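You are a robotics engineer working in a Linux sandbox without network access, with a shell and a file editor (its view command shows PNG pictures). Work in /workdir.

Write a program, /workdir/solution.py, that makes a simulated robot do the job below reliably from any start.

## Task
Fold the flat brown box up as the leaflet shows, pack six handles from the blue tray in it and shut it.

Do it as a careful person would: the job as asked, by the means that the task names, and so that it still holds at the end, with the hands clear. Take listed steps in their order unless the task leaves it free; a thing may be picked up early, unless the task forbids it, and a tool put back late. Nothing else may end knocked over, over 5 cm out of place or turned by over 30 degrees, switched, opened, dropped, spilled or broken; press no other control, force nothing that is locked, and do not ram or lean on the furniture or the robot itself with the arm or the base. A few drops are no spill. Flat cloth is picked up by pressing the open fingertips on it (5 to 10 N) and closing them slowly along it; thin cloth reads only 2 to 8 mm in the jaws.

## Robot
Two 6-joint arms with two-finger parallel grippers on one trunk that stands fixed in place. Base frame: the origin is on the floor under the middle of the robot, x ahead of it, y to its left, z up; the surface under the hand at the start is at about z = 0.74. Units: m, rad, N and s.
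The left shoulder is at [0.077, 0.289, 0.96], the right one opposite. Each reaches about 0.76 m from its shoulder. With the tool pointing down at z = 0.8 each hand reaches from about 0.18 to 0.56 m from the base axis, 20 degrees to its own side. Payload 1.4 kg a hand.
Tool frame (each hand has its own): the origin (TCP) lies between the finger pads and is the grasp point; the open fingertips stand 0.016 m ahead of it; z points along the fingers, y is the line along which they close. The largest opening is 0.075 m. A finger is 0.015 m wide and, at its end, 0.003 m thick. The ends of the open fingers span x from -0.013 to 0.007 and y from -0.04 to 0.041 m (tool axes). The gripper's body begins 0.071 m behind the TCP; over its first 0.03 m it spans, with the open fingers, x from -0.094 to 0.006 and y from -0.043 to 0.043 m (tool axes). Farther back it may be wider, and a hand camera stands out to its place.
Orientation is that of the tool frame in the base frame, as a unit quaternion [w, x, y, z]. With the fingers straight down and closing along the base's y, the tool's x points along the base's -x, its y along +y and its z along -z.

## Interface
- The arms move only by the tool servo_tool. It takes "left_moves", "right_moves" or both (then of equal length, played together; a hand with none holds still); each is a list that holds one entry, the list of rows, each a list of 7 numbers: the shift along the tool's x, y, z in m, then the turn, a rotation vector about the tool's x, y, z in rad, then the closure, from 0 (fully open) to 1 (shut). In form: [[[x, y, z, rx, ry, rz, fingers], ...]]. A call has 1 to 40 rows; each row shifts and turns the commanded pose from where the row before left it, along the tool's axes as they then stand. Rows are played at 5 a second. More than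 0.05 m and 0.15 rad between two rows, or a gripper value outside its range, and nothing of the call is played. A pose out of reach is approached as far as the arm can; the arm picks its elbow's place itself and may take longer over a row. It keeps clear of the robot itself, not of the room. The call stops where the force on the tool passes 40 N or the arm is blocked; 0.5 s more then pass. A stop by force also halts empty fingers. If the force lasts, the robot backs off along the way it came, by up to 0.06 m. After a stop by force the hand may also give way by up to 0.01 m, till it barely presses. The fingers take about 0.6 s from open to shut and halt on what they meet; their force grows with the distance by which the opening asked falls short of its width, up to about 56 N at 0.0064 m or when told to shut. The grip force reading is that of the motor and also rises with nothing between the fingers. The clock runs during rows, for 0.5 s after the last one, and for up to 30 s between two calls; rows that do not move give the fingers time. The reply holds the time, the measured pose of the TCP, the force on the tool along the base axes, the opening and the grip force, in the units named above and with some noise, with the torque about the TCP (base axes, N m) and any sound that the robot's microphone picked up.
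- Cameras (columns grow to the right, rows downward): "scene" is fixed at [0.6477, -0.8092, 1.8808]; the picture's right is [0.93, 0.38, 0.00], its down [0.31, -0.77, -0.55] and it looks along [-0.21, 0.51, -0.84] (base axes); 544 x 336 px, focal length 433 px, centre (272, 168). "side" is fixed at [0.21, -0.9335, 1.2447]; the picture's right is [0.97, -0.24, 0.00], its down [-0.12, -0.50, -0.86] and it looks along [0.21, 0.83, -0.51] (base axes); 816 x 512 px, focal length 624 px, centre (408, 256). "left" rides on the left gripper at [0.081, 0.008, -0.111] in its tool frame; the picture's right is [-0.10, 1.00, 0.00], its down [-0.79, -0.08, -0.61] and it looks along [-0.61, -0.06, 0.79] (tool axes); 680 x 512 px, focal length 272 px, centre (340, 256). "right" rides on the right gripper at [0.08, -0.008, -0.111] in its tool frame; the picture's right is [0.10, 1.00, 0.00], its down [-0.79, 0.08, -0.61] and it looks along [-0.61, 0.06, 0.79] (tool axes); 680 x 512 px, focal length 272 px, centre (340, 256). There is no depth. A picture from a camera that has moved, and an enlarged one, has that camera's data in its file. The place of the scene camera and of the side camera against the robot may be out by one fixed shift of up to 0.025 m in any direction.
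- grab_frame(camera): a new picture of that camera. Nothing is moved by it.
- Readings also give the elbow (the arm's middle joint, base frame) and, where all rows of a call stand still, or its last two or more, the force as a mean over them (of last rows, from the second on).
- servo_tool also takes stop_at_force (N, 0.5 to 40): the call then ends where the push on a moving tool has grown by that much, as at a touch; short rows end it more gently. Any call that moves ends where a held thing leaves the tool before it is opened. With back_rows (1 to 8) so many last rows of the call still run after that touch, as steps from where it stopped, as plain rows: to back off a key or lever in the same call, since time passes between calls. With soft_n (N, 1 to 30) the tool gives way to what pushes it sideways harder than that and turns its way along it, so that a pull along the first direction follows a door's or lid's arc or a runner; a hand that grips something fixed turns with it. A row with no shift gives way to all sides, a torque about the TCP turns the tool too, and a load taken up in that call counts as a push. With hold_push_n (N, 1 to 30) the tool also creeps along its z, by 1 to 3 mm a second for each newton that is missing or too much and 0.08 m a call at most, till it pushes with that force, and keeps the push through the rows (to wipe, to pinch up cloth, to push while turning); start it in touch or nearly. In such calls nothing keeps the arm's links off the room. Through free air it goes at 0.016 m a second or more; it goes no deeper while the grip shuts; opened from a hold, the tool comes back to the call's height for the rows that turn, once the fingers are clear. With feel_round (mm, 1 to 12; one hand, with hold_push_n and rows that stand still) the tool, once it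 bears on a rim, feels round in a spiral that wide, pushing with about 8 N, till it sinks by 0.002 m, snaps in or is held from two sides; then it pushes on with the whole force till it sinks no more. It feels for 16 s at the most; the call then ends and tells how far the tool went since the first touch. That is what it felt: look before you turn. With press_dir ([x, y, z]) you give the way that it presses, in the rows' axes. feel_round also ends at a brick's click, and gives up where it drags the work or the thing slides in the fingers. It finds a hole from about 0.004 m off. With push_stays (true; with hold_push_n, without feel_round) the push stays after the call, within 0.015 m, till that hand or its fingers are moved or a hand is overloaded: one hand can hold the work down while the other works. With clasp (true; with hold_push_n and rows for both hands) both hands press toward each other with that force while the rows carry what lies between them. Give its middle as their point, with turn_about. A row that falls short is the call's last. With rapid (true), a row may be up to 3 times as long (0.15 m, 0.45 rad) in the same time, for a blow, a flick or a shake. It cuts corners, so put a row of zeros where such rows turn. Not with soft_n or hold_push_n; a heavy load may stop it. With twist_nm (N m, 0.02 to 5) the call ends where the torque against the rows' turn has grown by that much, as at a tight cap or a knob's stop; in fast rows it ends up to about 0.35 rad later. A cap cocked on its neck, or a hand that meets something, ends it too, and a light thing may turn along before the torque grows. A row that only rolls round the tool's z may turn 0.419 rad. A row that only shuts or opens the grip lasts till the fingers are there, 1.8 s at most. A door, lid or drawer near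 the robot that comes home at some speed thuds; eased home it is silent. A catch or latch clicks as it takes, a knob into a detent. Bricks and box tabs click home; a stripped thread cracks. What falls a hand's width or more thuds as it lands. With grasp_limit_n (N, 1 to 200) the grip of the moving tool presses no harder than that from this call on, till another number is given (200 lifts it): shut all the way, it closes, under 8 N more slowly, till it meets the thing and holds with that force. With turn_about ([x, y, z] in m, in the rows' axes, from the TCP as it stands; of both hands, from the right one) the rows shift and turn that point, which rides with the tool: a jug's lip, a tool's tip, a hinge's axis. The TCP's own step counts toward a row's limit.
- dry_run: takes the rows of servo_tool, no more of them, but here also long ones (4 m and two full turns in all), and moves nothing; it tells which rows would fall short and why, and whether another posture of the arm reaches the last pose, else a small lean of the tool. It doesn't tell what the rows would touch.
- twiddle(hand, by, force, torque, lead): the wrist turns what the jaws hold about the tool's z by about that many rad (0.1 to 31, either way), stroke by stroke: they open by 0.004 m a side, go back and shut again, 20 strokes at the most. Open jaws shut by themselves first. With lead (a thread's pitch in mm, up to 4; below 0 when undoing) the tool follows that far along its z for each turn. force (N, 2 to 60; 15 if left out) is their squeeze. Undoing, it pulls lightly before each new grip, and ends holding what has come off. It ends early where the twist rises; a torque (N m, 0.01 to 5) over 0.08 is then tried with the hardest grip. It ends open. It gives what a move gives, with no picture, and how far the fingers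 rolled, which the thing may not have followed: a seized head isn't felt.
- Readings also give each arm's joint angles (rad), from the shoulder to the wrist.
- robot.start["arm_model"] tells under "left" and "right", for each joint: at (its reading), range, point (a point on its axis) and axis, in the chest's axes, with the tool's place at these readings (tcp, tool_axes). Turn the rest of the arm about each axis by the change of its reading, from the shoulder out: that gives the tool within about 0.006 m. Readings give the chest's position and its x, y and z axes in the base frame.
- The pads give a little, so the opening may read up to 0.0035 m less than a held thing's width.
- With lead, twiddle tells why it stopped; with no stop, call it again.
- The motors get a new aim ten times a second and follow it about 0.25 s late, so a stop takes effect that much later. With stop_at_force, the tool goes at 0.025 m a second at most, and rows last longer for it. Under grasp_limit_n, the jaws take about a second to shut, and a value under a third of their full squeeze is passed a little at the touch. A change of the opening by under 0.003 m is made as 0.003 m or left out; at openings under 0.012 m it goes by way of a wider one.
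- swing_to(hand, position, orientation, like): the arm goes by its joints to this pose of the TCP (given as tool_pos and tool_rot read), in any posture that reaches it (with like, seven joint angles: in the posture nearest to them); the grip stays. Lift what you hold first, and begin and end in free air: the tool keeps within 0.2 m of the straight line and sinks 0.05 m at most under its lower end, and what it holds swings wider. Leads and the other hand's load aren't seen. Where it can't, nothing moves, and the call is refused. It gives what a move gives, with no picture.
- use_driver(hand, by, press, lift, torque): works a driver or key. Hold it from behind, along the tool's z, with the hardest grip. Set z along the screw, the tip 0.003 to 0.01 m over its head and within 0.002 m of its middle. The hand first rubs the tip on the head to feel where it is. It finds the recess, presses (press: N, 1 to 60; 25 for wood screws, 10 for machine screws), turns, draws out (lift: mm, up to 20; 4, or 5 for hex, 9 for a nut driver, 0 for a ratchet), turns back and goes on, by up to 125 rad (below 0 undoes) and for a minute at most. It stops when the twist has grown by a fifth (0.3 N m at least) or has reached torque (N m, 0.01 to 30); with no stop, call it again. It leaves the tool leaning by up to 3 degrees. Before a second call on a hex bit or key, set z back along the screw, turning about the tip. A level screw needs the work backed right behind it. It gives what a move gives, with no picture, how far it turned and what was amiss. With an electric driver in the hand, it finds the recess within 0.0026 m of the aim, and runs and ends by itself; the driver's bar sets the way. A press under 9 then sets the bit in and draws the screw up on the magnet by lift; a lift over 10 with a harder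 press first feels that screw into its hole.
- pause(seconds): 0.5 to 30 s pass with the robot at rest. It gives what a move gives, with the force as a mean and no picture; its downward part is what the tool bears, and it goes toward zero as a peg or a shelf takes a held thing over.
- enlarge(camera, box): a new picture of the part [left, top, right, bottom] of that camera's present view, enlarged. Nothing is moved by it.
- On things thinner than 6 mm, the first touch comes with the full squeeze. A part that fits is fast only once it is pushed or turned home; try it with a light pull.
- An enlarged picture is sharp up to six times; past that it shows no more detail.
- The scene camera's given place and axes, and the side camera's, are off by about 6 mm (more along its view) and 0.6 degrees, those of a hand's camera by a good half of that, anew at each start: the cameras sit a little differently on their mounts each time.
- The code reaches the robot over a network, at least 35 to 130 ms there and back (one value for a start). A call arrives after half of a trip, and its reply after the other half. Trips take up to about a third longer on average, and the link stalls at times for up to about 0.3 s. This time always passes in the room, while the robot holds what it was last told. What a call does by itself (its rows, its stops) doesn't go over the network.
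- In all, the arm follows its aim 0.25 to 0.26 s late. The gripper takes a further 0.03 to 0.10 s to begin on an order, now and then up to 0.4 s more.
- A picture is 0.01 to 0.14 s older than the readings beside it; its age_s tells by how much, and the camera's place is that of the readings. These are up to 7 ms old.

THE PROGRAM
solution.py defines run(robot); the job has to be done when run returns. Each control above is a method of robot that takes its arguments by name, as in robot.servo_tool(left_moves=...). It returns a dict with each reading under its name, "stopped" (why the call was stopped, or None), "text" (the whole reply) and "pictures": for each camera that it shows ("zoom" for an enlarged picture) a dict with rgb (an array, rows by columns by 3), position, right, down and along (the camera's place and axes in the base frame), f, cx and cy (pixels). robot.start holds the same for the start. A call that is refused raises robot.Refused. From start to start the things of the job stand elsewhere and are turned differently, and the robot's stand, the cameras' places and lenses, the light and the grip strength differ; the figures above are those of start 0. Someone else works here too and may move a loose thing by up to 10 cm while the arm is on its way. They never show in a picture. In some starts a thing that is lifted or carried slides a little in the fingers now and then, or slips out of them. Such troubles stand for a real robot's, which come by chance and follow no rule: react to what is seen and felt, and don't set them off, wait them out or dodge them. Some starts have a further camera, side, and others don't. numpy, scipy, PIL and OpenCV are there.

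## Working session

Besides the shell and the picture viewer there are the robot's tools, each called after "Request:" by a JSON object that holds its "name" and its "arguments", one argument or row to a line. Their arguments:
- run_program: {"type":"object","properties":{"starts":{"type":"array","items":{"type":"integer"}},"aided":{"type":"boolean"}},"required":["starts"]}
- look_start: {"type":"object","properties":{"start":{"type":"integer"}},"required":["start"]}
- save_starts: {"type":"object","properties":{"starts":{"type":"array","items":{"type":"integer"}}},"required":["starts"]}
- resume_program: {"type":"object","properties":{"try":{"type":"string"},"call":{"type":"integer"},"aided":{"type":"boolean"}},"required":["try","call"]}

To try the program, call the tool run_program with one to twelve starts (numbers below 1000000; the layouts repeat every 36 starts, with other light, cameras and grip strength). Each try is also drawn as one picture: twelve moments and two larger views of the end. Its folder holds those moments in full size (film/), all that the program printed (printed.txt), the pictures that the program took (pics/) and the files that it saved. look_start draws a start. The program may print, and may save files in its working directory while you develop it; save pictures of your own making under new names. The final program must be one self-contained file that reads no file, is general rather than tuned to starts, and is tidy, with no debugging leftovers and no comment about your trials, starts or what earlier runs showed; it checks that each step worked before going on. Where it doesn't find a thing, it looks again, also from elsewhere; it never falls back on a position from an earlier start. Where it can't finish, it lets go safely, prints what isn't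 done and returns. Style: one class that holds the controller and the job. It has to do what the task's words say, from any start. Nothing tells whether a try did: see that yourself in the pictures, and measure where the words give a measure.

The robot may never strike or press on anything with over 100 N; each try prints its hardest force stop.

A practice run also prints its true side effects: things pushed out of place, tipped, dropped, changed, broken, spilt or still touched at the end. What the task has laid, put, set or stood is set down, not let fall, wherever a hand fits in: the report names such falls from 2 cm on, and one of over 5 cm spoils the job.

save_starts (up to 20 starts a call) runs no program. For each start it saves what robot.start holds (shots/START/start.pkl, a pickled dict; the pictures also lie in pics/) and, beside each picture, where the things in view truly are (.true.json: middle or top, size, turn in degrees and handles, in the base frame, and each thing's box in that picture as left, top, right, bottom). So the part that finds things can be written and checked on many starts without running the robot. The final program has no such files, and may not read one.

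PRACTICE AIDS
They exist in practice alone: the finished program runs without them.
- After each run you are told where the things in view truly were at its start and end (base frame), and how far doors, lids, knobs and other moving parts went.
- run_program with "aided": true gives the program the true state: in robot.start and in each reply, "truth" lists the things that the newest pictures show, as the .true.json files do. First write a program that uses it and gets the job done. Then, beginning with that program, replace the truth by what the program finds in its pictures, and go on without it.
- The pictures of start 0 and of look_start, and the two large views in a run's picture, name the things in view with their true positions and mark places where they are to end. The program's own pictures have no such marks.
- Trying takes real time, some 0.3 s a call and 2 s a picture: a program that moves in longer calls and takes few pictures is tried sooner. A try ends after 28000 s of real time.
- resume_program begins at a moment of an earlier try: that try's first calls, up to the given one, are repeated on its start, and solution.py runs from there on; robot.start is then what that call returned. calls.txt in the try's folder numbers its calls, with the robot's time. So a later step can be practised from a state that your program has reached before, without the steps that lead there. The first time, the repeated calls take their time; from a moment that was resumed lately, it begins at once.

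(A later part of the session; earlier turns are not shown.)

```bash
cd /workdir; cat src/c_ctl.py
```

```text
# ---------------------------------------------------------------- the controller and the job

ERRORS = {'left': slice(0, 9), 'right': slice(9, 18)}
PARK = {'left': pose([0.27, 0.27, 0.96], axes(-UP, [-1, 0, 0])), 'right': pose([0.27, -0.33, 0.96], axes(-UP, [-1, 0, 0]))}
LOCAL_SPREAD = np.r_[[0.0008] * 3, [rad(0.35)] * 3]
TRAVEL_HEIGHT, THINGS_TOP = TABLE + 0.11, TABLE + 0.032
MAP_STEP = 0.005
MAP = np.stack(np.meshgrid(np.arange(0.15, 0.8, MAP_STEP), np.arange(-0.7, 0.4, MAP_STEP), TABLE, indexing='ij'), -1)[:, :, 0]
# Where the box is best within the arms' reach (x, y, turn): for the work on its walls, and for that on its lid.
WALL_STATION, LID_STATION = A([0.39, -0.185, rad(4)]), A([0.41, -0.11, rad(-26)])
FULL_WIDTH = 75
EARS = ['far front ear', 'far back ear', 'near back ear', 'near front ear']
FRONT = ['front', 'rim', 'inner', 'far front ear', 'near front ear']
# Where a tab may be pinched (on the flat blank, mm), a way along its crease, and how far the fingers may lean from that way.
PINCHES = {'flap': ([(0, -284)], (1, 0), (90, 78, 102, 66, 114))}
for _side, _k in (('far', 1), ('near', -1)):
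    PINCHES[_side + ' wing'] = ([(_k * 107, -231), (_k * 107, -200)], (0, 1), (0, 15, 30, 45, 60, 75))
    for _end, _j in (('front', 1), ('back', -1)):
        PINCHES['%s %s ear' % (_side, _end)] = ([(_k * 108.5, _j * 111)], (-_k, 0), (0, 12, -12, 24, 36))
# Rolling the inner wall over: the inner fingertip's x and z, the roll, the outer one's x, and the push inward and down.
ROLL_OVER = ((-15, 73, -36, 18, 5, 3), (-22, 69, -36, 18, 4.5, 4), (-26, 63, -35, 16, 4, 5.5), (-29, 56, -33, 12, 3.5, 6.5),
             (-31, 48, -29, 8, 3, 8), (-31, 40, -22, 5, 3, 8.5))
SQUEEZE = ((-31, 32, -15, 4, 8.5), (-30, 25, -8, 3, 8), (-28, 18, -2, 2, 7), (-24, 12, 0, 2, 5))
# Standing the back wall up: the fingertips' x, z and roll, and their push inward and up.
STAND_UP = ((47, 34, -60, 3, 1.5), (40, 38, -58, 4, 1.5), (31, 40, -54, 4.5, 1), (21, 40, -50, 5, 0.5), (11, 39, -46, 5, 0),
            (1, 38, -42, 5, 0), (1, 38, -42, 5, 0))
# Tucking the flap in: the lid's angle, the flap's, how far from its crease it is pushed, and how hard.
TUCK = ((64, 66, 27, 1.5), (64, 78, 27, 3), (64, 90, 27, 4.5), (64, 102, 27, 6), (67, 104, 27, 6.3), (71, 103, 27, 6.3), (75, 101, 27, 6.3), (78, 99, 22, 6.5))
SLOTS = [(u, v) for u in (35, -35) for v in (-39, 35, -2)]

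# The ways in which a hand may do a step: for each option its tip poses and its cost. The hand has to clear these points
# of card in its first poses (in all, if checked is None), and pushes with about this force in the loaded ones.
Reach = collections.namedtuple('Reach', 'hand options poses cost card checked force loaded margin',
                               defaults=(np.zeros((0, 3)), None, (0, 0, 0), slice(0), 0.008))
Choice = collections.namedtuple('Choice', 'worth option balls room free share')


class Unfinished(Exception):
    """A step that could not be done."""


class Lost(Exception):
    """The box is not where or how it was thought to be, or a hand met something."""


class BoxPacker:
    """Moves the arms, keeps track of the box and does the job step by step."""

    def __init__(self, robot):
        self.robot, self.reading = robot, robot.start
        self.command = {hand: self.measured(hand) for hand in HANDS}
        self.width = {hand: FULL_WIDTH for hand in HANDS}
        self.trim = {hand: np.zeros(6) for hand in HANDS}
        self.local = {hand: np.zeros(6) for hand in HANDS}
        self.angles = {name: 0.0 for name in HINGES}
        self.extra = {hand: np.zeros(3) for hand in HANDS}
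        self.mount, self.grasp = {}, {}
        self.clicks, self.adrift = 0, set()
        self.holder, self.chosen, self.shunned = 'left', [], collections.Counter()
        self.state = self.cover = self.free = self.table_edge = None

    # ------------------------------------------------------------ what is known

    def start_estimate(self, place, spread):
        """Sets up the estimate: each arm's errors, which nearly cancel at the work, and the box's place."""
        self.state, self.cover = np.r_[np.zeros(18), place], np.diag(np.r_[np.zeros(18), spread] ** 2)
        work = pose([place[0], place[1], TABLE + 0.02], axes(-UP, [-1, 0, 0]))
        for hand, part in ERRORS.items():
            site = work if hand == 'right' else pose([0, 0.15, 0]) @ work
            self.state[part][:6] = JOINT_OFFSET
            spread = np.diag(np.r_[JOINT_SPREAD, [0.004 if hand == 'right' else 0.012] * 3])
            spread[6:, :6] = -posture(hand, site)['J'][:3] * JOINT_SPREAD
            self.state[part][6:] = -posture(hand, site)['J'][:3] @ JOINT_OFFSET
            self.cover[part, part] = spread @ spread.T

    @property
    def B(self):
        return place_pose(self.state[-3:])

    def doubt(self, shift, turn):
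        """The box may have moved by about so many millimetres and degrees."""
        self.cover[-3:, -3:] += np.diag([shift / 1000, shift / 1000, rad(turn)]) ** 2

    def measured(self, hand):
        w, x, y, z = self.reading[hand + '_tool_rot']
        return pose(self.reading[hand + '_tool_pos'], Rotation.from_quat([x, y, z, w]).as_matrix())

    def gap(self, hand):
        return self.reading[hand + '_finger_gap'] * 1000

    def tool(self, hand):
        return nudged(true_tool(hand, self.measured(hand), self.state[ERRORS[hand]]), self.local[hand])

    def tip(self, hand):
        """The pose of the point between the fingertips, in the box frame."""
        return inv(self.B) @ self.tool(hand) @ TIP

    # ------------------------------------------------------------ moving

    def aim(self, hand, tip, force=(0, 0, 0), at=None):
        """The command that puts the fingertips at tip and lets them push there, or at another point (box frame)."""
        B, errors = self.B, self.state[ERRORS[hand]]
        T = pose(-errors[6:]) @ nudged(B @ tip @ inv(TIP), -self.local[hand]) @ inv(FINGER_SET)
        arm, force = posture(hand, T), B[:3, :3] @ force
        lever = move(B, tip[:3, 3] if at is None else at) - (B @ tip @ inv(TIP))[:3, 3]
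        return forward(hand, arm['q'] - errors[:6] - sag(T, arm['J']) + self.trim[hand] + give(arm, force, lever)[0])

    def play(self, hand, path, **options):
        """Plays (command, width in millimetres) pairs, with rows put in between as needed."""
        steps, last = [], self.command[hand]
        for target, width in path:
            step = difference(target, last)
            count = int(max(norm(step[:3]) / 0.04, norm(step[3:]) / 0.14)) + 1
            steps += [(nudged(last, step * k / count), width) for k in range(1, count + 1)]
            last, self.width[hand] = target, width
        while steps:
            poses = [self.command[hand]] + [T for T, _ in steps[:40]]
            rows = [[*map(float, difference(inv(a) @ b, np.eye(4))), float(np.clip(1 - width / FULL_WIDTH, 0, 1))]
                    for a, b, (_, width) in zip(poses, poses[1:], steps)]
            self.reading = self.robot.servo_tool(**{hand + '_moves': [rows]}, **options)
            self.clicks += self.reading['text'].count('click')
            stopped, short = self.reading['stopped'], re.search(r'\(row (\d+):.*short by ([\d.]+) m and ([\d.]+) rad', self.reading['text'])
            if stopped:
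                self.command[hand] = self.measured(hand)
                if 'force' in stopped or 'blocked' in stopped:
                    raise Lost(stopped)
                return
            if not short:
                self.command[hand], steps = poses[-1], steps[40:]
                continue
            row, shift, turn = int(short[1]), float(short[2]), float(short[3])
            back = difference(poses[row - 1], poses[row])
            self.command[hand] = nudged(poses[row], back * min(1, max(shift / (norm(back[:3]) + 1e-6), turn / (norm(back[3:]) + 0.05))))
            self.adrift.add(hand)
            if shift > 0.008 or turn > 0.06:
                raise Lost('out of reach')
            return self.play(hand, steps[row:], **options)

    def go(self, hand, *commands, width=None, rest=0, **options):
        width = self.width[hand] if width is None else width
        self.play(hand, [(T, width) for T in commands + commands[-1:] * rest], **options)

    def grip(self, hand, width, **options):
        self.go(hand, self.command[hand], width=width, **options)

    def wait(self, seconds):
        self.reading = self.robot.pause(seconds=seconds)

    def glide(self, hand, target):
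        """Commands that slow down on the way to the target."""
        return [nudged(self.command[hand], difference(target, self.command[hand]) * share) for share in (0.45, 0.72, 0.88, 0.96, 1)]

    def travel(self, hand, target, width=None, height=TRAVEL_HEIGHT):
        """Goes through free air to a command: up, across by the joints, and down."""
        lag = difference(self.measured(hand), self.command[hand])
        if norm(lag[3:]) > rad(1.5) or norm(lag[:3]) > 0.02:
            self.command[hand] = self.measured(hand)
        other, ways = HANDS[hand == 'left'], []
        card = np.zeros((0, 4)) if self.state is None else self.card_balls(self.card())
        others = A([arm_balls(other, T) for T in (self.measured(other), self.command[other])])
        for rise in (0, 0.04, 0.08, 0.13):
            lifted = lambda T: eased(hand, raised(T, max(0.0, height + rise - T[2, 3]) * 1000))
            q0, q1 = posture(hand, lifted(self.command[hand]))['q'], posture(hand, lifted(target))['q']
            count = int(max(abs(q1 - q0).max() / 0.11, norm(target[:3, 3] - self.command[hand][:3, 3]) / 0.04)) + 1
            across = [lifted(forward(hand, q0 + (q1 - q0) * k / count)) for k in range(count + 1)]
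            balls = A([arm_balls(hand, T) for T in across])
            ways.append((min(0.012, clearance(balls, card), arm_clearance(balls, others), body_clearance(balls)) - rise / 100, across))
            if ways[-1][0] > 0.01:
                break
        free, across = max(ways, key=lambda way: way[0])
        if free < 0.004:
            self.note('tight', None, hand, round(free * 1000))
        self.go(hand, *across, target, width=width, rest=1)
        if hand in self.adrift:
            self.reset_command(hand, target)

    def reset_command(self, hand, target):
        """After a row has fallen short, the command is not known exactly; a swing in free air sets it anew."""
        try:
            self.reading = self.robot.swing_to(hand=hand, position=target[:3, 3].tolist(),
                                               orientation=np.roll(Rotation.from_matrix(target[:3, :3]).as_quat(), 1).tolist())
            self.adrift.discard(hand)
        except self.robot.Refused:
            pass

    def approach(self, hand, tip, width, height=TRAVEL_HEIGHT):
        self.trim[hand], self.extra[hand] = np.zeros(6), np.zeros(3)
        self.travel(hand, self.aim(hand, inv(self.B) @ eased(hand, self.B @ tip @ inv(TIP)) @ TIP), width, height)

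    def settle(self, hand, tip):
        """Goes to a pose in free air and takes out what the joints' friction leaves of the way."""
        self.go(hand, *self.glide(hand, self.aim(hand, tip)))
        for _ in range(2):
            miss = difference(tip, self.tip(hand))
            if norm(miss[:2]) < 0.0012 and abs(miss[2]) < 0.003 and norm(miss[3:]) < rad(0.6):
                break
            wanted = posture(hand, self.aim(hand, tip))['q'] - self.trim[hand]
            self.trim[hand] += np.clip(0.7 * (wanted - posture(hand, self.measured(hand))['q']), -0.05, 0.05)
            self.go(hand, self.aim(hand, tip), rest=1)

    def follow(self, hand, tip, at, width, force, limit=4, through=None, **options):
        """One step against springy card: pushes at a point, and learns how much more force the next step needs."""
        self.play(hand, [(self.aim(hand, tip, force + self.extra[hand], at if through is None else through), width)] * 2, **options)
        T = self.B @ tip @ inv(TIP)
        J = posture(hand, T)['J']
        J = self.B[:3, :3].T @ (J[:3] + np.cross(J[3:].T, move(self.B, at) - T[:3, 3]).T)
        miss = at - move(self.tip(hand) @ inv(tip), at)
        self.note('follow', hand, np.round(force + self.extra[hand], 1), np.round(miss * 1000))
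        extra = 0.8 * self.extra[hand] + 0.6 * np.linalg.solve(J / STIFFNESS @ J.T, miss)
        self.extra[hand] = extra * min(1, limit / norm(extra))
        return miss

    def lift_off(self, hand, height):
        """Takes a pressing hand straight up from where it really is."""
        tip = self.tip(hand)
        self.go(hand, self.aim(hand, raised(tip, 6)), eased(hand, self.aim(hand, raised(tip, height))), rest=1)

    def park(self, hand):
        if norm(difference(self.command[hand], PARK[hand])) > 0.01:
            self.travel(hand, PARK[hand], FULL_WIDTH)

    # ------------------------------------------------------------ planning

    def card(self, without=(), **angles):
        """Points on the card as it is folded now, or with some hinges at other angles (box frame)."""
        panels = panel_poses(np.eye(4), dict(self.angles, **angles))
        return np.vstack([move(panels[name], PANEL_POINTS[name]) for name in NAMES if name not in without or name == 'base'])

    def card_balls(self, card):
        """Balls at those points of card that stand above the table."""
        return np.c_[move(self.B, card), np.full(len(card), CARD / 2)][card[:, 2] > 0.012]

    def room_on_table(self, balls):
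        """How far an arm stays, but for its fingers, from the things that stand on the table."""
        balls = balls[..., 7:, :].reshape(-1, 4)
        beside = map_coordinates(self.free, (balls[:, :2] - MAP[0, 0, :2]).T / MAP_STEP, order=1, mode='nearest')
        return float((np.hypot(np.maximum(beside, 0), np.maximum(balls[:, 2] - THINGS_TOP, 0)) - balls[:, 3]).min())

    def rate(self, reach, within):
        """The options that are worth nearly as much as the best, by the room they leave to joint limits and card."""
        card, rated, choices = self.card_balls(reach.card), [], []
        for option in reach.options:
            tips = A(reach.poses(option))
            room = joint_angles(reach.hand, self.B @ tips @ inv(TIP))[1].min()
            rated.append((min(room, 0.25) + min(room - 0.08, 0) * 5 - reach.cost(option)
                          - 0.12 * self.shunned[reach.hand, option], option, tips, room))
        for worth, option, tips, room in sorted(rated, key=lambda entry: -entry[0]):
            if choices and worth < max(choice.worth for choice in choices) - within:
                break
            tools, force = self.B @ tips @ inv(TIP), self.B[:3, :3] @ reach.force
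            arms = [posture(reach.hand, T) for T in tools[reach.loaded]]
            gives = [give(arm, force, [0, 0, -0.016]) for arm in arms]
            pushed = [forward(reach.hand, arm['q'] + lead) for arm, (lead, _) in zip(arms, gives)]
            balls = A([arm_balls(reach.hand, T) for T in [*tools, *pushed]])
            real = balls[:len(tips)]
            free = min(clearance(real[:reach.checked], card) - reach.margin, min(body_clearance(real), self.room_on_table(real)) - 0.008)
            share = min([1] + [share for _, share in gives])
            choices.append(Choice(worth + min(free, 0) * 25 + min(free + 0.005, 0) * 50 + share - 1, option, balls, room, free, share))
        return sorted(choices, key=lambda choice: -choice.worth)

    def choose(self, reach):
        best = self.rate(reach, 0)[0]
        self.note('choose', reach.hand, best.option, 'room %.2f free %.0f' % (best.room, best.free * 1000))
        self.chosen = [(reach.hand, best.option)]
        return best.option

    def choose_both(self, first, second, cost=lambda one, two: 0):
        """The best options for two hands that work together and have to keep clear of each other."""
        pairs = [(one.worth + two.worth - cost(one.option, two.option), one, two)
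                 for one, two in itertools.product(self.rate(first, 0.4), self.rate(second, 0.4))]
        best = (-np.inf,)
        for worth, one, two in sorted(pairs, key=lambda pair: -pair[0]):
            if worth > best[0]:
                free = arm_clearance(one.balls, two.balls)
                best = max(best, (worth + min(free - 0.025, 0) * 10 + min(free - 0.01, 0) * 20, one, two, free), key=lambda pair: pair[0])
        self.best = best
        for reach, choice in zip((first, second), best[1:]):
            self.note('choose', reach.hand, choice.option, 'room %.2f free %.0f apart %.0f share %.2f' % (choice.room, choice.free * 1000, best[3] * 1000, choice.share))
        self.chosen = [(first.hand, best[1].option), (second.hand, best[2].option)]
        return best[1].option, best[2].option

    def arrange(self, station, bearing=(), swept=(), slack=0.025):
        """Brings the box as near to a station as the table and the things on it allow, unless it is about there.

        The points in bearing will be pressed on, and those in swept must be free for a finger (mm).
        """
        def spread(points, places):
            turned = (points[:, 0] + 1j * points[:, 1]) * np.exp(1j * places[:, 2:]) + places[:, :1] + 1j * places[:, 1:2]
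            return np.stack([turned.real, turned.imag])

        def gaps(points, places):
            cells = (spread(points, places) - MAP[0, 0, :2, None, None]) / MAP_STEP
            return map_coordinates(self.free, cells, order=1).min(1, initial=1)

        def better_place():
            turns = rad(np.arange(-30, 21, 2)) if self.standing_sides() else here[:, 2]
            places = A(list(itertools.product(np.arange(0.36, 0.53, 0.01), np.arange(-0.32, -0.05, 0.01), turns)))
            places = places[(borne(places) > 0.004) & (gaps(np.vstack([outline, swept]), places) > 0.013)]
            for share in (0.15, 0.3, 0.5, 0.75):
                places = places[gaps(outline, here + (places - here) * share) > min(0.01, gaps(outline, here)[0] - 0.003)]
            fine = borne(here)[0] > 0 and gaps(swept, here)[0] > 0.008
            if len(places) and not (fine and distance(here)[0] < distance(places).min() + slack):
                return places[distance(places).argmin()]

        here, card = self.state[None, -3:].copy(), self.card()[::2]
        outline, swept = card[card[:, 2] < 0.04, :2], A(swept).reshape(-1, 2) / 1000
        borne = lambda places: spread(A([(-35, 70), (-25, -80), *bearing]) / 1000, places)[0].min(1) - self.table_edge
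        distance = lambda places: norm((places - station) * [1, 1, 0.3], axis=1) + abs(places[:, 2] - station[2]) * 0.1
        if len(swept) or better_place() is not None:
            self.survey()
            place = better_place()
            if place is not None:
                self.note('arrange', None, np.round(here[0] * [1000, 1000, 57.3]), np.round(place * [1000, 1000, 57.3]))
                self.carry(place)

    def note(self, *words):
        pass

    # ------------------------------------------------------------ looking

    def picture(self, hand):
        view = prepare(self.robot.grab_frame(camera=hand)['pictures'][hand])
        if hand not in self.mount:
            self.mount[hand], _ = fit_mount(view, inv(self.measured(hand)) @ camera_pose(view), self.gap(hand) / 1000)
        return view

    def camera(self, hand, state):
        """The pose of a hand's camera for a state that begins with the tool's passing error."""
        return nudged(true_tool(hand, self.measured(hand), state[6:][ERRORS[hand]]), state[:6]) @ self.mount[hand]

    def fit(self, hand, view, place, angles, free, reaches):
        state, cover = np.r_[np.zeros(6), self.state[:-3], place], np.diag(np.r_[LOCAL_SPREAD ** 2, np.zeros(21)])
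        cover[6:, 6:] = self.cover
        return fit_box(view, lambda x: self.camera(hand, x), state, cover, angles, free, reaches)

    def accept(self, hand, found):
        self.local[hand], self.state = found['state'][:6], found['state'][6:]
        self.cover, self.angles = found['cover'][6:, 6:], found['angles']


    def overlook(self, hand, x, y, pitch):
        """A picture from high above, and the camera's pose."""
        self.travel(hand, eased(hand, pose([x, y, TABLE + 0.22], rot([0, -rad(pitch), 0]) @ axes(-UP, [-1, 0, 0]))), FULL_WIDTH)
        return self.picture(hand), self.camera(hand, np.r_[np.zeros(6), self.state])

    def survey(self):
        """Maps how far each spot of the table is from the things that stand on it, and finds the table's near edge."""
        seen = {key: np.zeros(MAP.shape[:2], bool) for key in ('brown', 'blue', 'wood')}
        base = move(self.B, mm(*itertools.product((-60, -30, 0, 30, 60), (-50, -25, 0, 25), (3,))))
        self.park('left')
        for hand, x, y, pitch in (('right', 0.42, -0.38, 22), ('right', 0.32, -0.22, 0), ('right', 0.42, -0.2, 22), ('left', 0.40, 0.08, 12)):
            view, C = self.overlook(hand, x, y, pitch)
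            card = pixels(view, C, base)
            card = sample(view['warmth'], card)[sample(view['brown'], card, 0, 0) > 0]
            view['wood'] = view['warmth'] > (0.85 * np.median(card) if len(card) > 5 else np.inf)
            for key in seen:
                seen[key] |= sample(view[key], pixels(view, C, MAP), 0, 0) > 0
        self.park('left')
        xs, ys = MAP[:, 0, 0], MAP[0, :, 1]
        if self.table_edge is None:
            self.table_edge = min(xs[np.argmax(seen['wood'][:, (ys > -0.45) & (ys < 0.05)].mean(1) > 0.7)], self.state[-3] - 0.12)
        free = cv2.morphologyEx(seen['brown'].astype(np.uint8), cv2.MORPH_CLOSE, np.ones((3, 3))) | (MAP[..., 0] < self.table_edge + 0.03)
        free = (free & ~seen['blue']).astype(np.uint8)
        self.free = (cv2.distanceTransform(free, cv2.DIST_L2, 5) - cv2.distanceTransform(1 - free, cv2.DIST_L2, 5)) * MAP_STEP
        self.note('survey', None, round(self.table_edge, 3))

    def calibrate(self):
        """Looks at the blank from several sides, which tells each arm's errors."""
        for hand, views in (('right', (((0, 0, 130), -UP, [-1, 0, 0]), ((0, -30, 100), [0.3, 0, -1], [0, -1, 0]),
                                       ((0, -30, 100), [0, 0.3, -1], [-0.3, 1, 0]))),
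                            ('left', (((0, 110, 110), [0, -0.4, -1], [-1, 0, 0]), ((0, 130, 100), [0, -0.5, -1], [-0.3, 1, 0])))):
            for point, z, x in views:
                self.approach(hand, pose(mm(*point), axes(z, x)), FULL_WIDTH)
                self.look(hand, rough=True)
            self.park(hand)
```

```bash
cd /workdir; sed -n 1,330p src/d_job.py
```

```text
    # ------------------------------------------------------------ where the fingers go

    @staticmethod
    def crease(name, along=0.0):
        """A frame on the table under a panel's crease, with x pointing out over the panel."""
        panel = PANELS[name]
        return pose(panel['point'] * [1, 1, 0], rot(UP * panel['way'])) @ pose(mm(0, along, 0))

    def fingers_at(self, name, stance, x, z, roll, width=0):
        """Puts the inner fingertip at (x, z) in a crease's frame, and the outer one roll degrees above it.

        A stance is a place along the crease, the side that the hand faces and its lean along the crease.
        Gives the tip pose, the inner fingertip's place and the opening.
        """
        (along, side, lean), R = stance, rot([0, -rad(roll), 0])
        crease = self.crease(name, along)
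        middle = mm(x, 0, z + 6 * abs(np.sin(rad(lean)))) + R @ mm(width / 2, 0, 0)
        return crease @ pose(middle, R @ rot([rad(lean), 0, 0]) @ axes(-UP, [0, side, 0])), move(crease, mm(x, 0, z)), width

    def reach(self, hand, name, spots, leans, keys, **more):
        """The stances at a crease in which a hand may go through the keys (x, z, roll and perhaps the opening)."""
        return Reach(hand, list(itertools.product(spots, (1, -1), leans)),
                     lambda stance: [self.fingers_at(name, stance, *key)[0] for key in keys],
                     lambda stance: abs(stance[2]) / 150 + abs(stance[0] - spots[0]) / 1000,
                     **dict(dict(card=self.card([NAMES[k] for k in carried_by(name)]), loaded=slice(1, None)), **more))

    def press_on(self, hand, tip, force):
        """Comes down slowly on something from just above it, and pushes with a force (box frame)."""
        force, height = A(force, float), (self.tip(hand)[2, 3] - tip[2, 3]) * 1000
        first = force * min(1, 9 / norm(force))
        self.go(hand, *[self.aim(hand, raised(tip, z)) for z in (10, 6, 3, 0, -3, -6) if z < height],
                *[self.aim(hand, tip, first * share) for share in (0.6, 1, 1)])
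        if norm(force) > 9:
            self.go(hand, self.aim(hand, tip, (first + force) / 2), self.aim(hand, tip, force), rest=1)

    # ------------------------------------------------------------ holding and moving the box

    def pin_reach(self, spots, force, sweep=({},), leans=((0, 12), (0, 23), (0, 33), (-15, 20), (-15, 32), (-10, 40))):
        def tip(option):
            spot, lean, heading = option
            R = axes([-np.tan(rad(lean[0])), -np.tan(rad(lean[1])), -1], [np.cos(rad(heading)), np.sin(rad(heading)), 0])
            return pose(mm(*spot, 2.8 + 6 * abs(R[2, 0]) + 2.6 * abs(R[2, 1])), R)

        return Reach('left', list(itertools.product(spots, leans, (90, 135, 180, 225))),
                     lambda option: [tip(option), raised(tip(option), 45)], lambda option: norm(option[1]) / 400,
                     np.vstack([self.card(**angles) for angles in sweep]), None, force, slice(1))

    def pin(self, reach, option):
        """Holds the box down with the left hand's shut fingertips."""
        tip, self.holder = reach.poses(option)[0], 'left'
        self.approach('left', raised(tip, 45), 0)
        self.settle('left', raised(tip, 14))
        self.press_on('left', tip, reach.force)
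        self.note('pinned', 'left')

    def unpin(self):
        self.lift_off('left', 60)
        self.park('left')
        self.doubt(3, 1.5)

    def standing_sides(self):
        return [name for name in ('far side', 'near side') if self.angles[name] > 70]

    def hold_reach(self, hand, walls, spots, leans, places=(), force=(0, 0, 0), sweep=()):
        def tip(option):
            angle, middle = self.angles[option[0]], -3.4 if option[0] == 'front' else 0
            return self.fingers_at(option[0], option[1:], middle + 21 * np.cos(rad(angle)), 21, angle - 90)[0]

        return Reach(hand, list(itertools.product(walls, spots, (1, -1), leans)),
                     lambda option: [tip(option), raised(tip(option), 45)]
                     + [inv(self.B) @ place_pose(place) @ tip(option) for place in places],
                     lambda option: abs(option[3]) / 300 + abs(option[1] - spots[0]) / 500,
                     np.vstack([self.card(FRONT if 'front' in walls else walls, **angles) for angles in sweep or [{}]]), 2, force, slice(1))

    def hold(self, reach, option):
        """Takes a wall between the fingers."""
        hand = self.holder = reach.hand
        self.approach(hand, raised(reach.poses(option)[0], 55), 36)
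        self.look(hand, [option[0]])
        self.settle(hand, reach.poses(option)[0])
        self.grip(hand, 0, grasp_limit_n=50)
        self.note('hold', hand)
        if not 1 < self.gap(hand) < 12:
            raise Lost('no wall between the fingers')
        self.angles[option[0]] = 90
        self.grasp[hand] = reach.poses(option)[0]
        self.go(hand, self.aim(hand, self.grasp[hand]), rest=1)

    def let_go(self, hand, height=55):
        self.go(hand, self.aim(hand, self.tip(hand)))
        if 1 < self.gap(hand) < 30:
            self.grip(hand, 30)
        self.lift_off(hand, height)
        self.doubt(3, 1.5)

    def carry(self, place):
        """Draws the box over the table to another place: by a side wall, or else under a fingertip."""
        start, walls = self.state[-3:].copy(), self.standing_sides()
        count = int(norm((place - start) * [1, 1, 0.2]) / 0.01) + 1
        along = lambda tip: [inv(self.B) @ place_pose(start + (place - start) * k / count) @ tip for k in range(count + 1)]
        if walls:
            reach = self.hold_reach('right', walls, (0, 20, -20), (0, -8, 8), [place])
            self.hold(reach, self.choose(reach))
            self.go('right', *[self.aim('right', tip) for tip in along(self.grasp['right'])], rest=1)
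            self.state[-3:] = place
            self.settle('right', self.grasp['right'])
            self.let_go('right')
        else:
            at = lambda pitch: pose(mm(0, -20, 2.8 + pitch / 10), rot([0, -rad(pitch), 0]) @ axes(-UP, [-1, 0, 0]))
            tips = along(at(self.choose(Reach('right', (0, 12, 24, 36), lambda pitch: along(at(pitch)), lambda pitch: pitch / 200))))
            force = 8 * (0.4 * unit(tips[-1][:3, 3] - tips[0][:3, 3]) - UP)
            self.approach('right', raised(tips[0], 50), 0)
            self.look('right')
            self.settle('right', raised(tips[0], 14))
            self.press_on('right', tips[0], [0, 0, -8])
            self.go('right', *[self.aim('right', tip, force) for tip in tips])
            for _ in range(2):
                self.follow('right', tips[-1], tips[-1][:3, 3], 0, force, 2)
            self.lift_off('right', 70)
            self.state[-3:] = place
        self.doubt(6, 3)
        self.look('right', rough=True)
        self.note('off', 'right', 'carried', np.round(self.state[-3:] * [1000, 1000, 57.3]))

    # ------------------------------------------------------------ the side walls

    def side_reaches(self, name):
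        """Nipping a side wall up, pushing it over, and holding the blank down meanwhile."""
        k = np.sign(PANELS[name]['point'][0])
        return [self.reach('right', name, (0, 25, -25), (0, -10, 10), ((-20, 40, -2, 75), (-20, 3, 26, 66))),
                self.reach('right', name, (0, 20, -20), (0, 10 * k, 20 * k),
                           ((53, 45, -4, -64), (50, 0, -4, -64), (20, 38, -2, -40), (-32, 14, 0, -40)), force=(-6 * k, 0, -3)),
                self.pin_reach(list(itertools.product((0, -20 * k, -40 * k), (45, 66, 84))), (2 * k, 0, -17),
                               [{name: angle} for angle in (60, 90, 115, 140)])]

    def nip_side(self, name, reach):
        """One finger stands on the base, the other one grips the flat wall's edge, and a roll of the hand bends it up."""
        def press(width, roll, force=19.5):
            tip, at, _ = self.fingers_at(name, stance, -20, 2.8, roll, width)
            return self.aim('right', tip, self.crease(name)[:3, :3] @ [-force / 14, 0, -force], at + (tip[:3, 3] - at) * 0.8 * (roll < 0))

        stance, hover = self.choose(reach), lambda z: self.fingers_at(name, stance, -20, z, -2.2, FULL_WIDTH)[0]
        self.approach('right', hover(40), FULL_WIDTH)
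        self.look('right', [name])
        self.settle('right', hover(12))
        self.go('right', *[self.aim('right', hover(z)) for z in (9, 6, 3, 0, -3, -5)], *[press(FULL_WIDTH, -2.2, force) for force in (7, 13, 19.5)], rest=1)
        self.note('planted', 'right', name)
        self.go('right', press(68, -2.2), width=60, rest=1, grasp_limit_n=17)
        self.note('shut', 'right', name)
        self.play('right', [(press(68 - roll / 8, roll), 60) for roll in (5, 12, 19, 25, 29)]
                  + [(press(70, roll, force), 70) for roll, force in ((26, 17), (14, 12), (6, 6))])
        self.go('right', self.aim('right', hover(20)), self.aim('right', hover(40)), width=FULL_WIDTH, rest=1)
        self.doubt(3, 1.5)
        self.look('right', [name])
        self.note('off', 'right', 'nipped')

    def fold_side(self, name):
        """The left hand holds the blank down, while a right finger lifts a side wall by its edge and folds it right over."""
        nipping, pushing, pinning = self.side_reaches(name)
        self.arrange(WALL_STATION, slack=0.025 if self.standing_sides() else 0.2)
        if self.angles[name] < 7:
            return self.nip_side(name, nipping)
        crease = self.crease(name)[:3, :3]
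        stance, spot = self.choose_both(pushing, pinning, lambda stance, spot: (spot[0][1] - stance[0] * crease[1, 1]) / 400)
        finger = lambda x, z, roll=-4, width=64: self.fingers_at(name, stance, x, z, roll, -width)[:2]
        push = lambda x, z, inward, up: self.aim('right', finger(x, z)[0], crease @ [-inward, 0, up], finger(x, z)[1])
        edge = lambda angle, below: (48 * np.cos(rad(angle)), max(0, 48 * np.sin(rad(angle)) - below))
        self.approach('right', finger(edge(self.angles[name], 0)[0] + 6, edge(self.angles[name], -25)[1])[0], 64)
        self.pin(pinning, spot)
        self.look('right', [name])
        angle = self.angles[name]
        x, z = edge(angle, 12)
        self.settle('right', finger(x + 5, z + 9)[0])
        self.go('right', *[push(x + 5, z + rise, 0, 0) for rise in (5, 2, -1)], push(x + 4, z, 0, -3 * (z == 0)))
        if angle < 45:
            self.go('right', *[push(x, z, inward, -2.5 * (z == 0)) for inward in (2, 4, 5.5, 5.5)],
                    *[push(*edge(a, 48 * np.sin(rad(angle)) - z), 5.5, 1) for a in np.linspace(angle, 55, 6)[1:]])
            self.note('st', 'right', 'lifted')
            self.angles[name] = 65
            self.doubt(3, 1.5)
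            self.look('right', [name])
            if self.angles[name] < 35:
                raise Lost('the wall has not come up')
        for a, below, inward in ((62, 8, 4), (76, 11, 4.5), (90, 12, 5)):
            if a > self.angles[name]:
                self.follow('right', *finger(*edge(a, below), -2, 40), 40, crease @ [-inward, 0, 0])
        for a, force in ((105, 4.8), (120, 5.5), (133, 7), (143, 9), (144, 9.5)):
            self.follow('right', *finger(*behind((37,), (a,), 0, -100), 0, 40), 40, crease @ A([-np.sin(rad(a)), 0, np.cos(rad(a))]) * force, 3)
        self.note('st', 'right', 'over')
        self.wait(4)
        self.go('right', *[self.aim('right', finger(*behind((39,), (a,), 0, -100), 0, 40)[0], [0, 0, -force])
                           for a, force in ((140, 4), (130, 2), (115, 0), (95, 0), (72, 0))])
        self.lift_off('right', 55)
        self.unpin()
        self.angles[name] = 82
        self.look('right', [name])
        self.note('off', 'right', name)

    # ------------------------------------------------------------ the ears, the wings and the flap

    def pinch(self, name, grasp, angle, **angles):
        """The tip pose that pinches a tab which is folded to this angle: at a point, facing a side and with a lean."""
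        (point, side, lean), out, way = grasp, rot(UP * PANELS[name]['way'])[:, 0], A([*PINCHES[name][1], 0])
        M, c, s = panel_poses(np.eye(4), dict(self.angles, **angles, **{name: angle}))[name], np.cos(rad(lean)), np.sin(rad(lean))
        return M @ pose(mm(*point, 1.4), axes(way * c - out * s, side * (out * c + way * s)))

    def twist_reach(self, name, leads, ends, **angles):
        """The ways to pinch a tab, with the jaws turned ahead of it by one of the leads, and to turn it to one of the ends."""
        def poses(option):
            grasp, lead, end = option
            tips = [turn_about(pivot, shaft * rad(angle)) @ flat[grasp] for angle in np.linspace(now + lead, end, 5)]
            return [tips[0] @ pose(mm(0, 0, -45))] + tips

        (points, _, leans), now = PINCHES[name], self.angles[name]
        parent = panel_poses(np.eye(4), dict(self.angles, **angles))[PANELS[name]['parent']]
        pivot, shaft = move(parent, PANELS[name]['point']), parent[:3, :3] @ PANELS[name]['axis']
        flat = {grasp: self.pinch(name, grasp, 0, **angles) for grasp in itertools.product(points, (1, -1), leans)}
        return Reach('right', list(itertools.product(flat, leads, ends)), poses,
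                     lambda option: abs(option[0][2] - leans[0]) / 400 + option[1] / 120 + np.interp(ends[0] - option[2], (0, 7, 17, 77), (0, 0.1, 0.4, 0.7)),
                     self.card([name], **angles), None, (0, 0, -12 * (name in EARS)), slice(1, None), 0.001)

    def twist(self, name, twisting, pinning, **held):
        """The left hand holds the box down, while the right one pinches a tab and turns it past where it is to rest."""
        (grasp, lead, end), spot = self.choose_both(twisting, pinning)
        hinges, start = PANELS[name]['chain'], self.angles[name] + lead
        at = lambda angle, **angles: self.pinch(name, grasp, angle, **angles)
        before = lambda back: pose(at(self.angles[name])[:3, 3], at(start)[:3, :3]) @ pose(mm(0, 0, -back))
        self.park('left')
        self.approach('right', before(50), 36)
        self.pin(pinning, spot)
        self.look('right', hinges)
        self.settle('right', before(30))
        self.settle('right', before(0))
        self.grip('right', 0, grasp_limit_n=40)
        self.note('pinch', 'right', name)
        if self.gap('right') > 1:
            bent = lambda angle: {hinge: np.interp(angle, [start, start + 40], [self.angles[hinge], held[hinge]]) for hinge in held}
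            turn = lambda a, b, step: [self.aim('right', at(angle, **bent(angle)), twisting.force) for angle in np.r_[a:b:step, b]]
            self.go('right', *turn(start, end, 7.5))
            self.wait(5)
            self.note('over', 'right', name)
            self.angles[name] = max(self.angles[name], 0.64 * (end - 13))
            self.go('right', *turn(end, max(self.angles[name], start), -8), self.aim('right', at(max(self.angles[name], start))), rest=1)
        self.grip('right', 25)
        self.go('right', *[eased('right', self.aim('right', self.tip('right') @ pose(mm(0, 0, -back)))) for back in (6, 25, 45)], rest=1)
        self.unpin()
        self.look('right', hinges)
        self.note('off', 'right', name)

    def ear_reaches(self, name):
        return [self.twist_reach(name, (0, 15), (157, 150), **{PANELS[name]['parent']: 88}),
                self.pin_reach(((0, 160), (-55, 160), (55, 160), (0, 135), (-55, 135)), (0, 0, -12))]

    def fold_ear(self, name):
        self.arrange(WALL_STATION, [(-88, 73), (-88, -73)] if 'near' in name else ())
        self.twist(name, *self.ear_reaches(name), **{PANELS[name]['parent']: 88})

    def base_pin(self):
        return self.pin_reach(list(itertools.product((0, -25, 25), (15, -5, 35))), (0, 0, -13), leans=((0, 12), (0, 23), (-15, 20), (-28, 14)))

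    def wing_reaches(self, name):
        return self.twist_reach(name, (0, 10, 20), (157, 151, *range(140, int(self.angles[name]) + 70, -10))), self.base_pin()

    def fold_wing(self, name):
        """A wing turns farther than the wrist, so it may take two goes."""
        self.arrange(LID_STATION)
        self.twist(name, *self.wing_reaches(name))

    def fold_flap(self):
        self.arrange(LID_STATION)
        held = dict(back=self.angles['back'] - 8, lid=self.angles['lid'] - 7)
        self.twist('flap', self.twist_reach('flap', (0, 10), (100,), **held), self.base_pin(), **held)

    # ------------------------------------------------------------ the front wall

    def front_reaches(self, keys, curls, **more):
        walls = [name for name in ('near side', 'far side') if move(self.B, PANELS[name]['point'])[0] > self.table_edge]
        return [self.reach('left', 'front', (10,), (0, -12, 12), keys, **more),
                self.hold_reach('right', walls, (0, 22, -22), (0, -10, 10, -20, 20), force=(0, 0, -19),
                                sweep=[dict(front=92, rim=curl, inner=curl) for curl in curls])]

    def raise_reaches(self):
        return self.front_reaches(((115, 8, -42), (87, 7, -42), (0, 73, -36)), (9,), checked=1, force=(0, -4, 0))

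    def push_front(self, stance, front, rim, inner, short, roll, force):
        """One step with the shut fingers behind the inner wall."""
        total = rad(front + rim + inner)
        place = self.fingers_at('front', stance, *behind((48.2, 6.8, 45), (front, rim, inner), short, roll), roll)
        self.follow('left', *place, force * A([0, -np.sin(total), np.cos(total)]))

    def raise_front(self):
        """The right hand tips the box, so that the left one gets under the front wall and can stand it up."""
        self.arrange(WALL_STATION, swept=[(u, 200) for u in (-30, -10, 10)], slack=0.09)
        pushing, holding = self.raise_reaches()
        stance, wall = self.choose_both(pushing, holding)
        at = lambda x, z, roll=-42: self.fingers_at('front', stance, x, z, roll)[0]
        self.hold(holding, wall)
        self.approach('left', raised(at(115, 8), 40), 0)
        self.look('left')
        self.settle('left', at(115, 8))
        self.go('right', self.aim('right', turn_about(mm(0, -330, 0), [rad(4), 0, 0]) @ self.grasp['right']), rest=1)
        self.go('left', *[self.aim('left', at(x, 7)) for x in (100, 87)])
        self.press_on('right', self.grasp['right'], [0, 0, -19])
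        for front in (18, 28, 42, 58, 74, 88):
            self.push_front(stance, front, 9, 7, np.interp(front, [18, 60], [15, 25]), np.interp(front, [20, 90], [-42, -36]), 1.5)
        self.note('st', 'left')
        self.go('left', *[self.aim('left', at(x, z)) for x, z in ((20, 72), (55, 62), (85, 75), (90, 110))], rest=1)
        self.let_go('right')
        self.angles['front'] = 49
        self.look('left', ['front', 'rim', 'inner'])
        self.note('off', 'left')

    def roll_reaches(self):
        """Rolling the inner wall over, holding the box meanwhile, and squeezing the wall shut."""
        return [*self.front_reaches(((60, 70, -40), (-15, 73, -36, 40), (-31, 40, -22, 38)), (9, 20, 32, 45), card=self.card(FRONT), force=(0, -6, -6)),
                self.reach('left', 'front', (10,), (0, -12, 12), ((-28, 16, 0, 30), (-8, 15, 0, 10)), card=self.card(FRONT))]

    def roll_front(self):
        """Stands the front wall up, rolls the inner wall over the ears and squeezes its tabs into their slots."""
        self.arrange(LID_STATION, swept=[(u, 100) for u in (-30, -10, 10)])
        rolling, holding, squeezing = self.roll_reaches()
        worth = {choice.option: choice.worth for choice in self.rate(squeezing, np.inf)}
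        stance, wall = self.choose_both(rolling, holding, lambda stance, wall: -min(worth[stance], 0))
        jaws = lambda x, z, roll, outer: self.fingers_at('front', stance, x, z, roll, (outer - x) / np.cos(rad(roll)))
        self.hold(holding, wall)
        self.clicks = 0
        front, rim, inner = (self.angles[name] for name in ('front', 'rim', 'inner'))
        curled = rim + inner > 70
        x, z = behind((48.2, 6.8, 45), (front, rim, inner), 25, -40)
```

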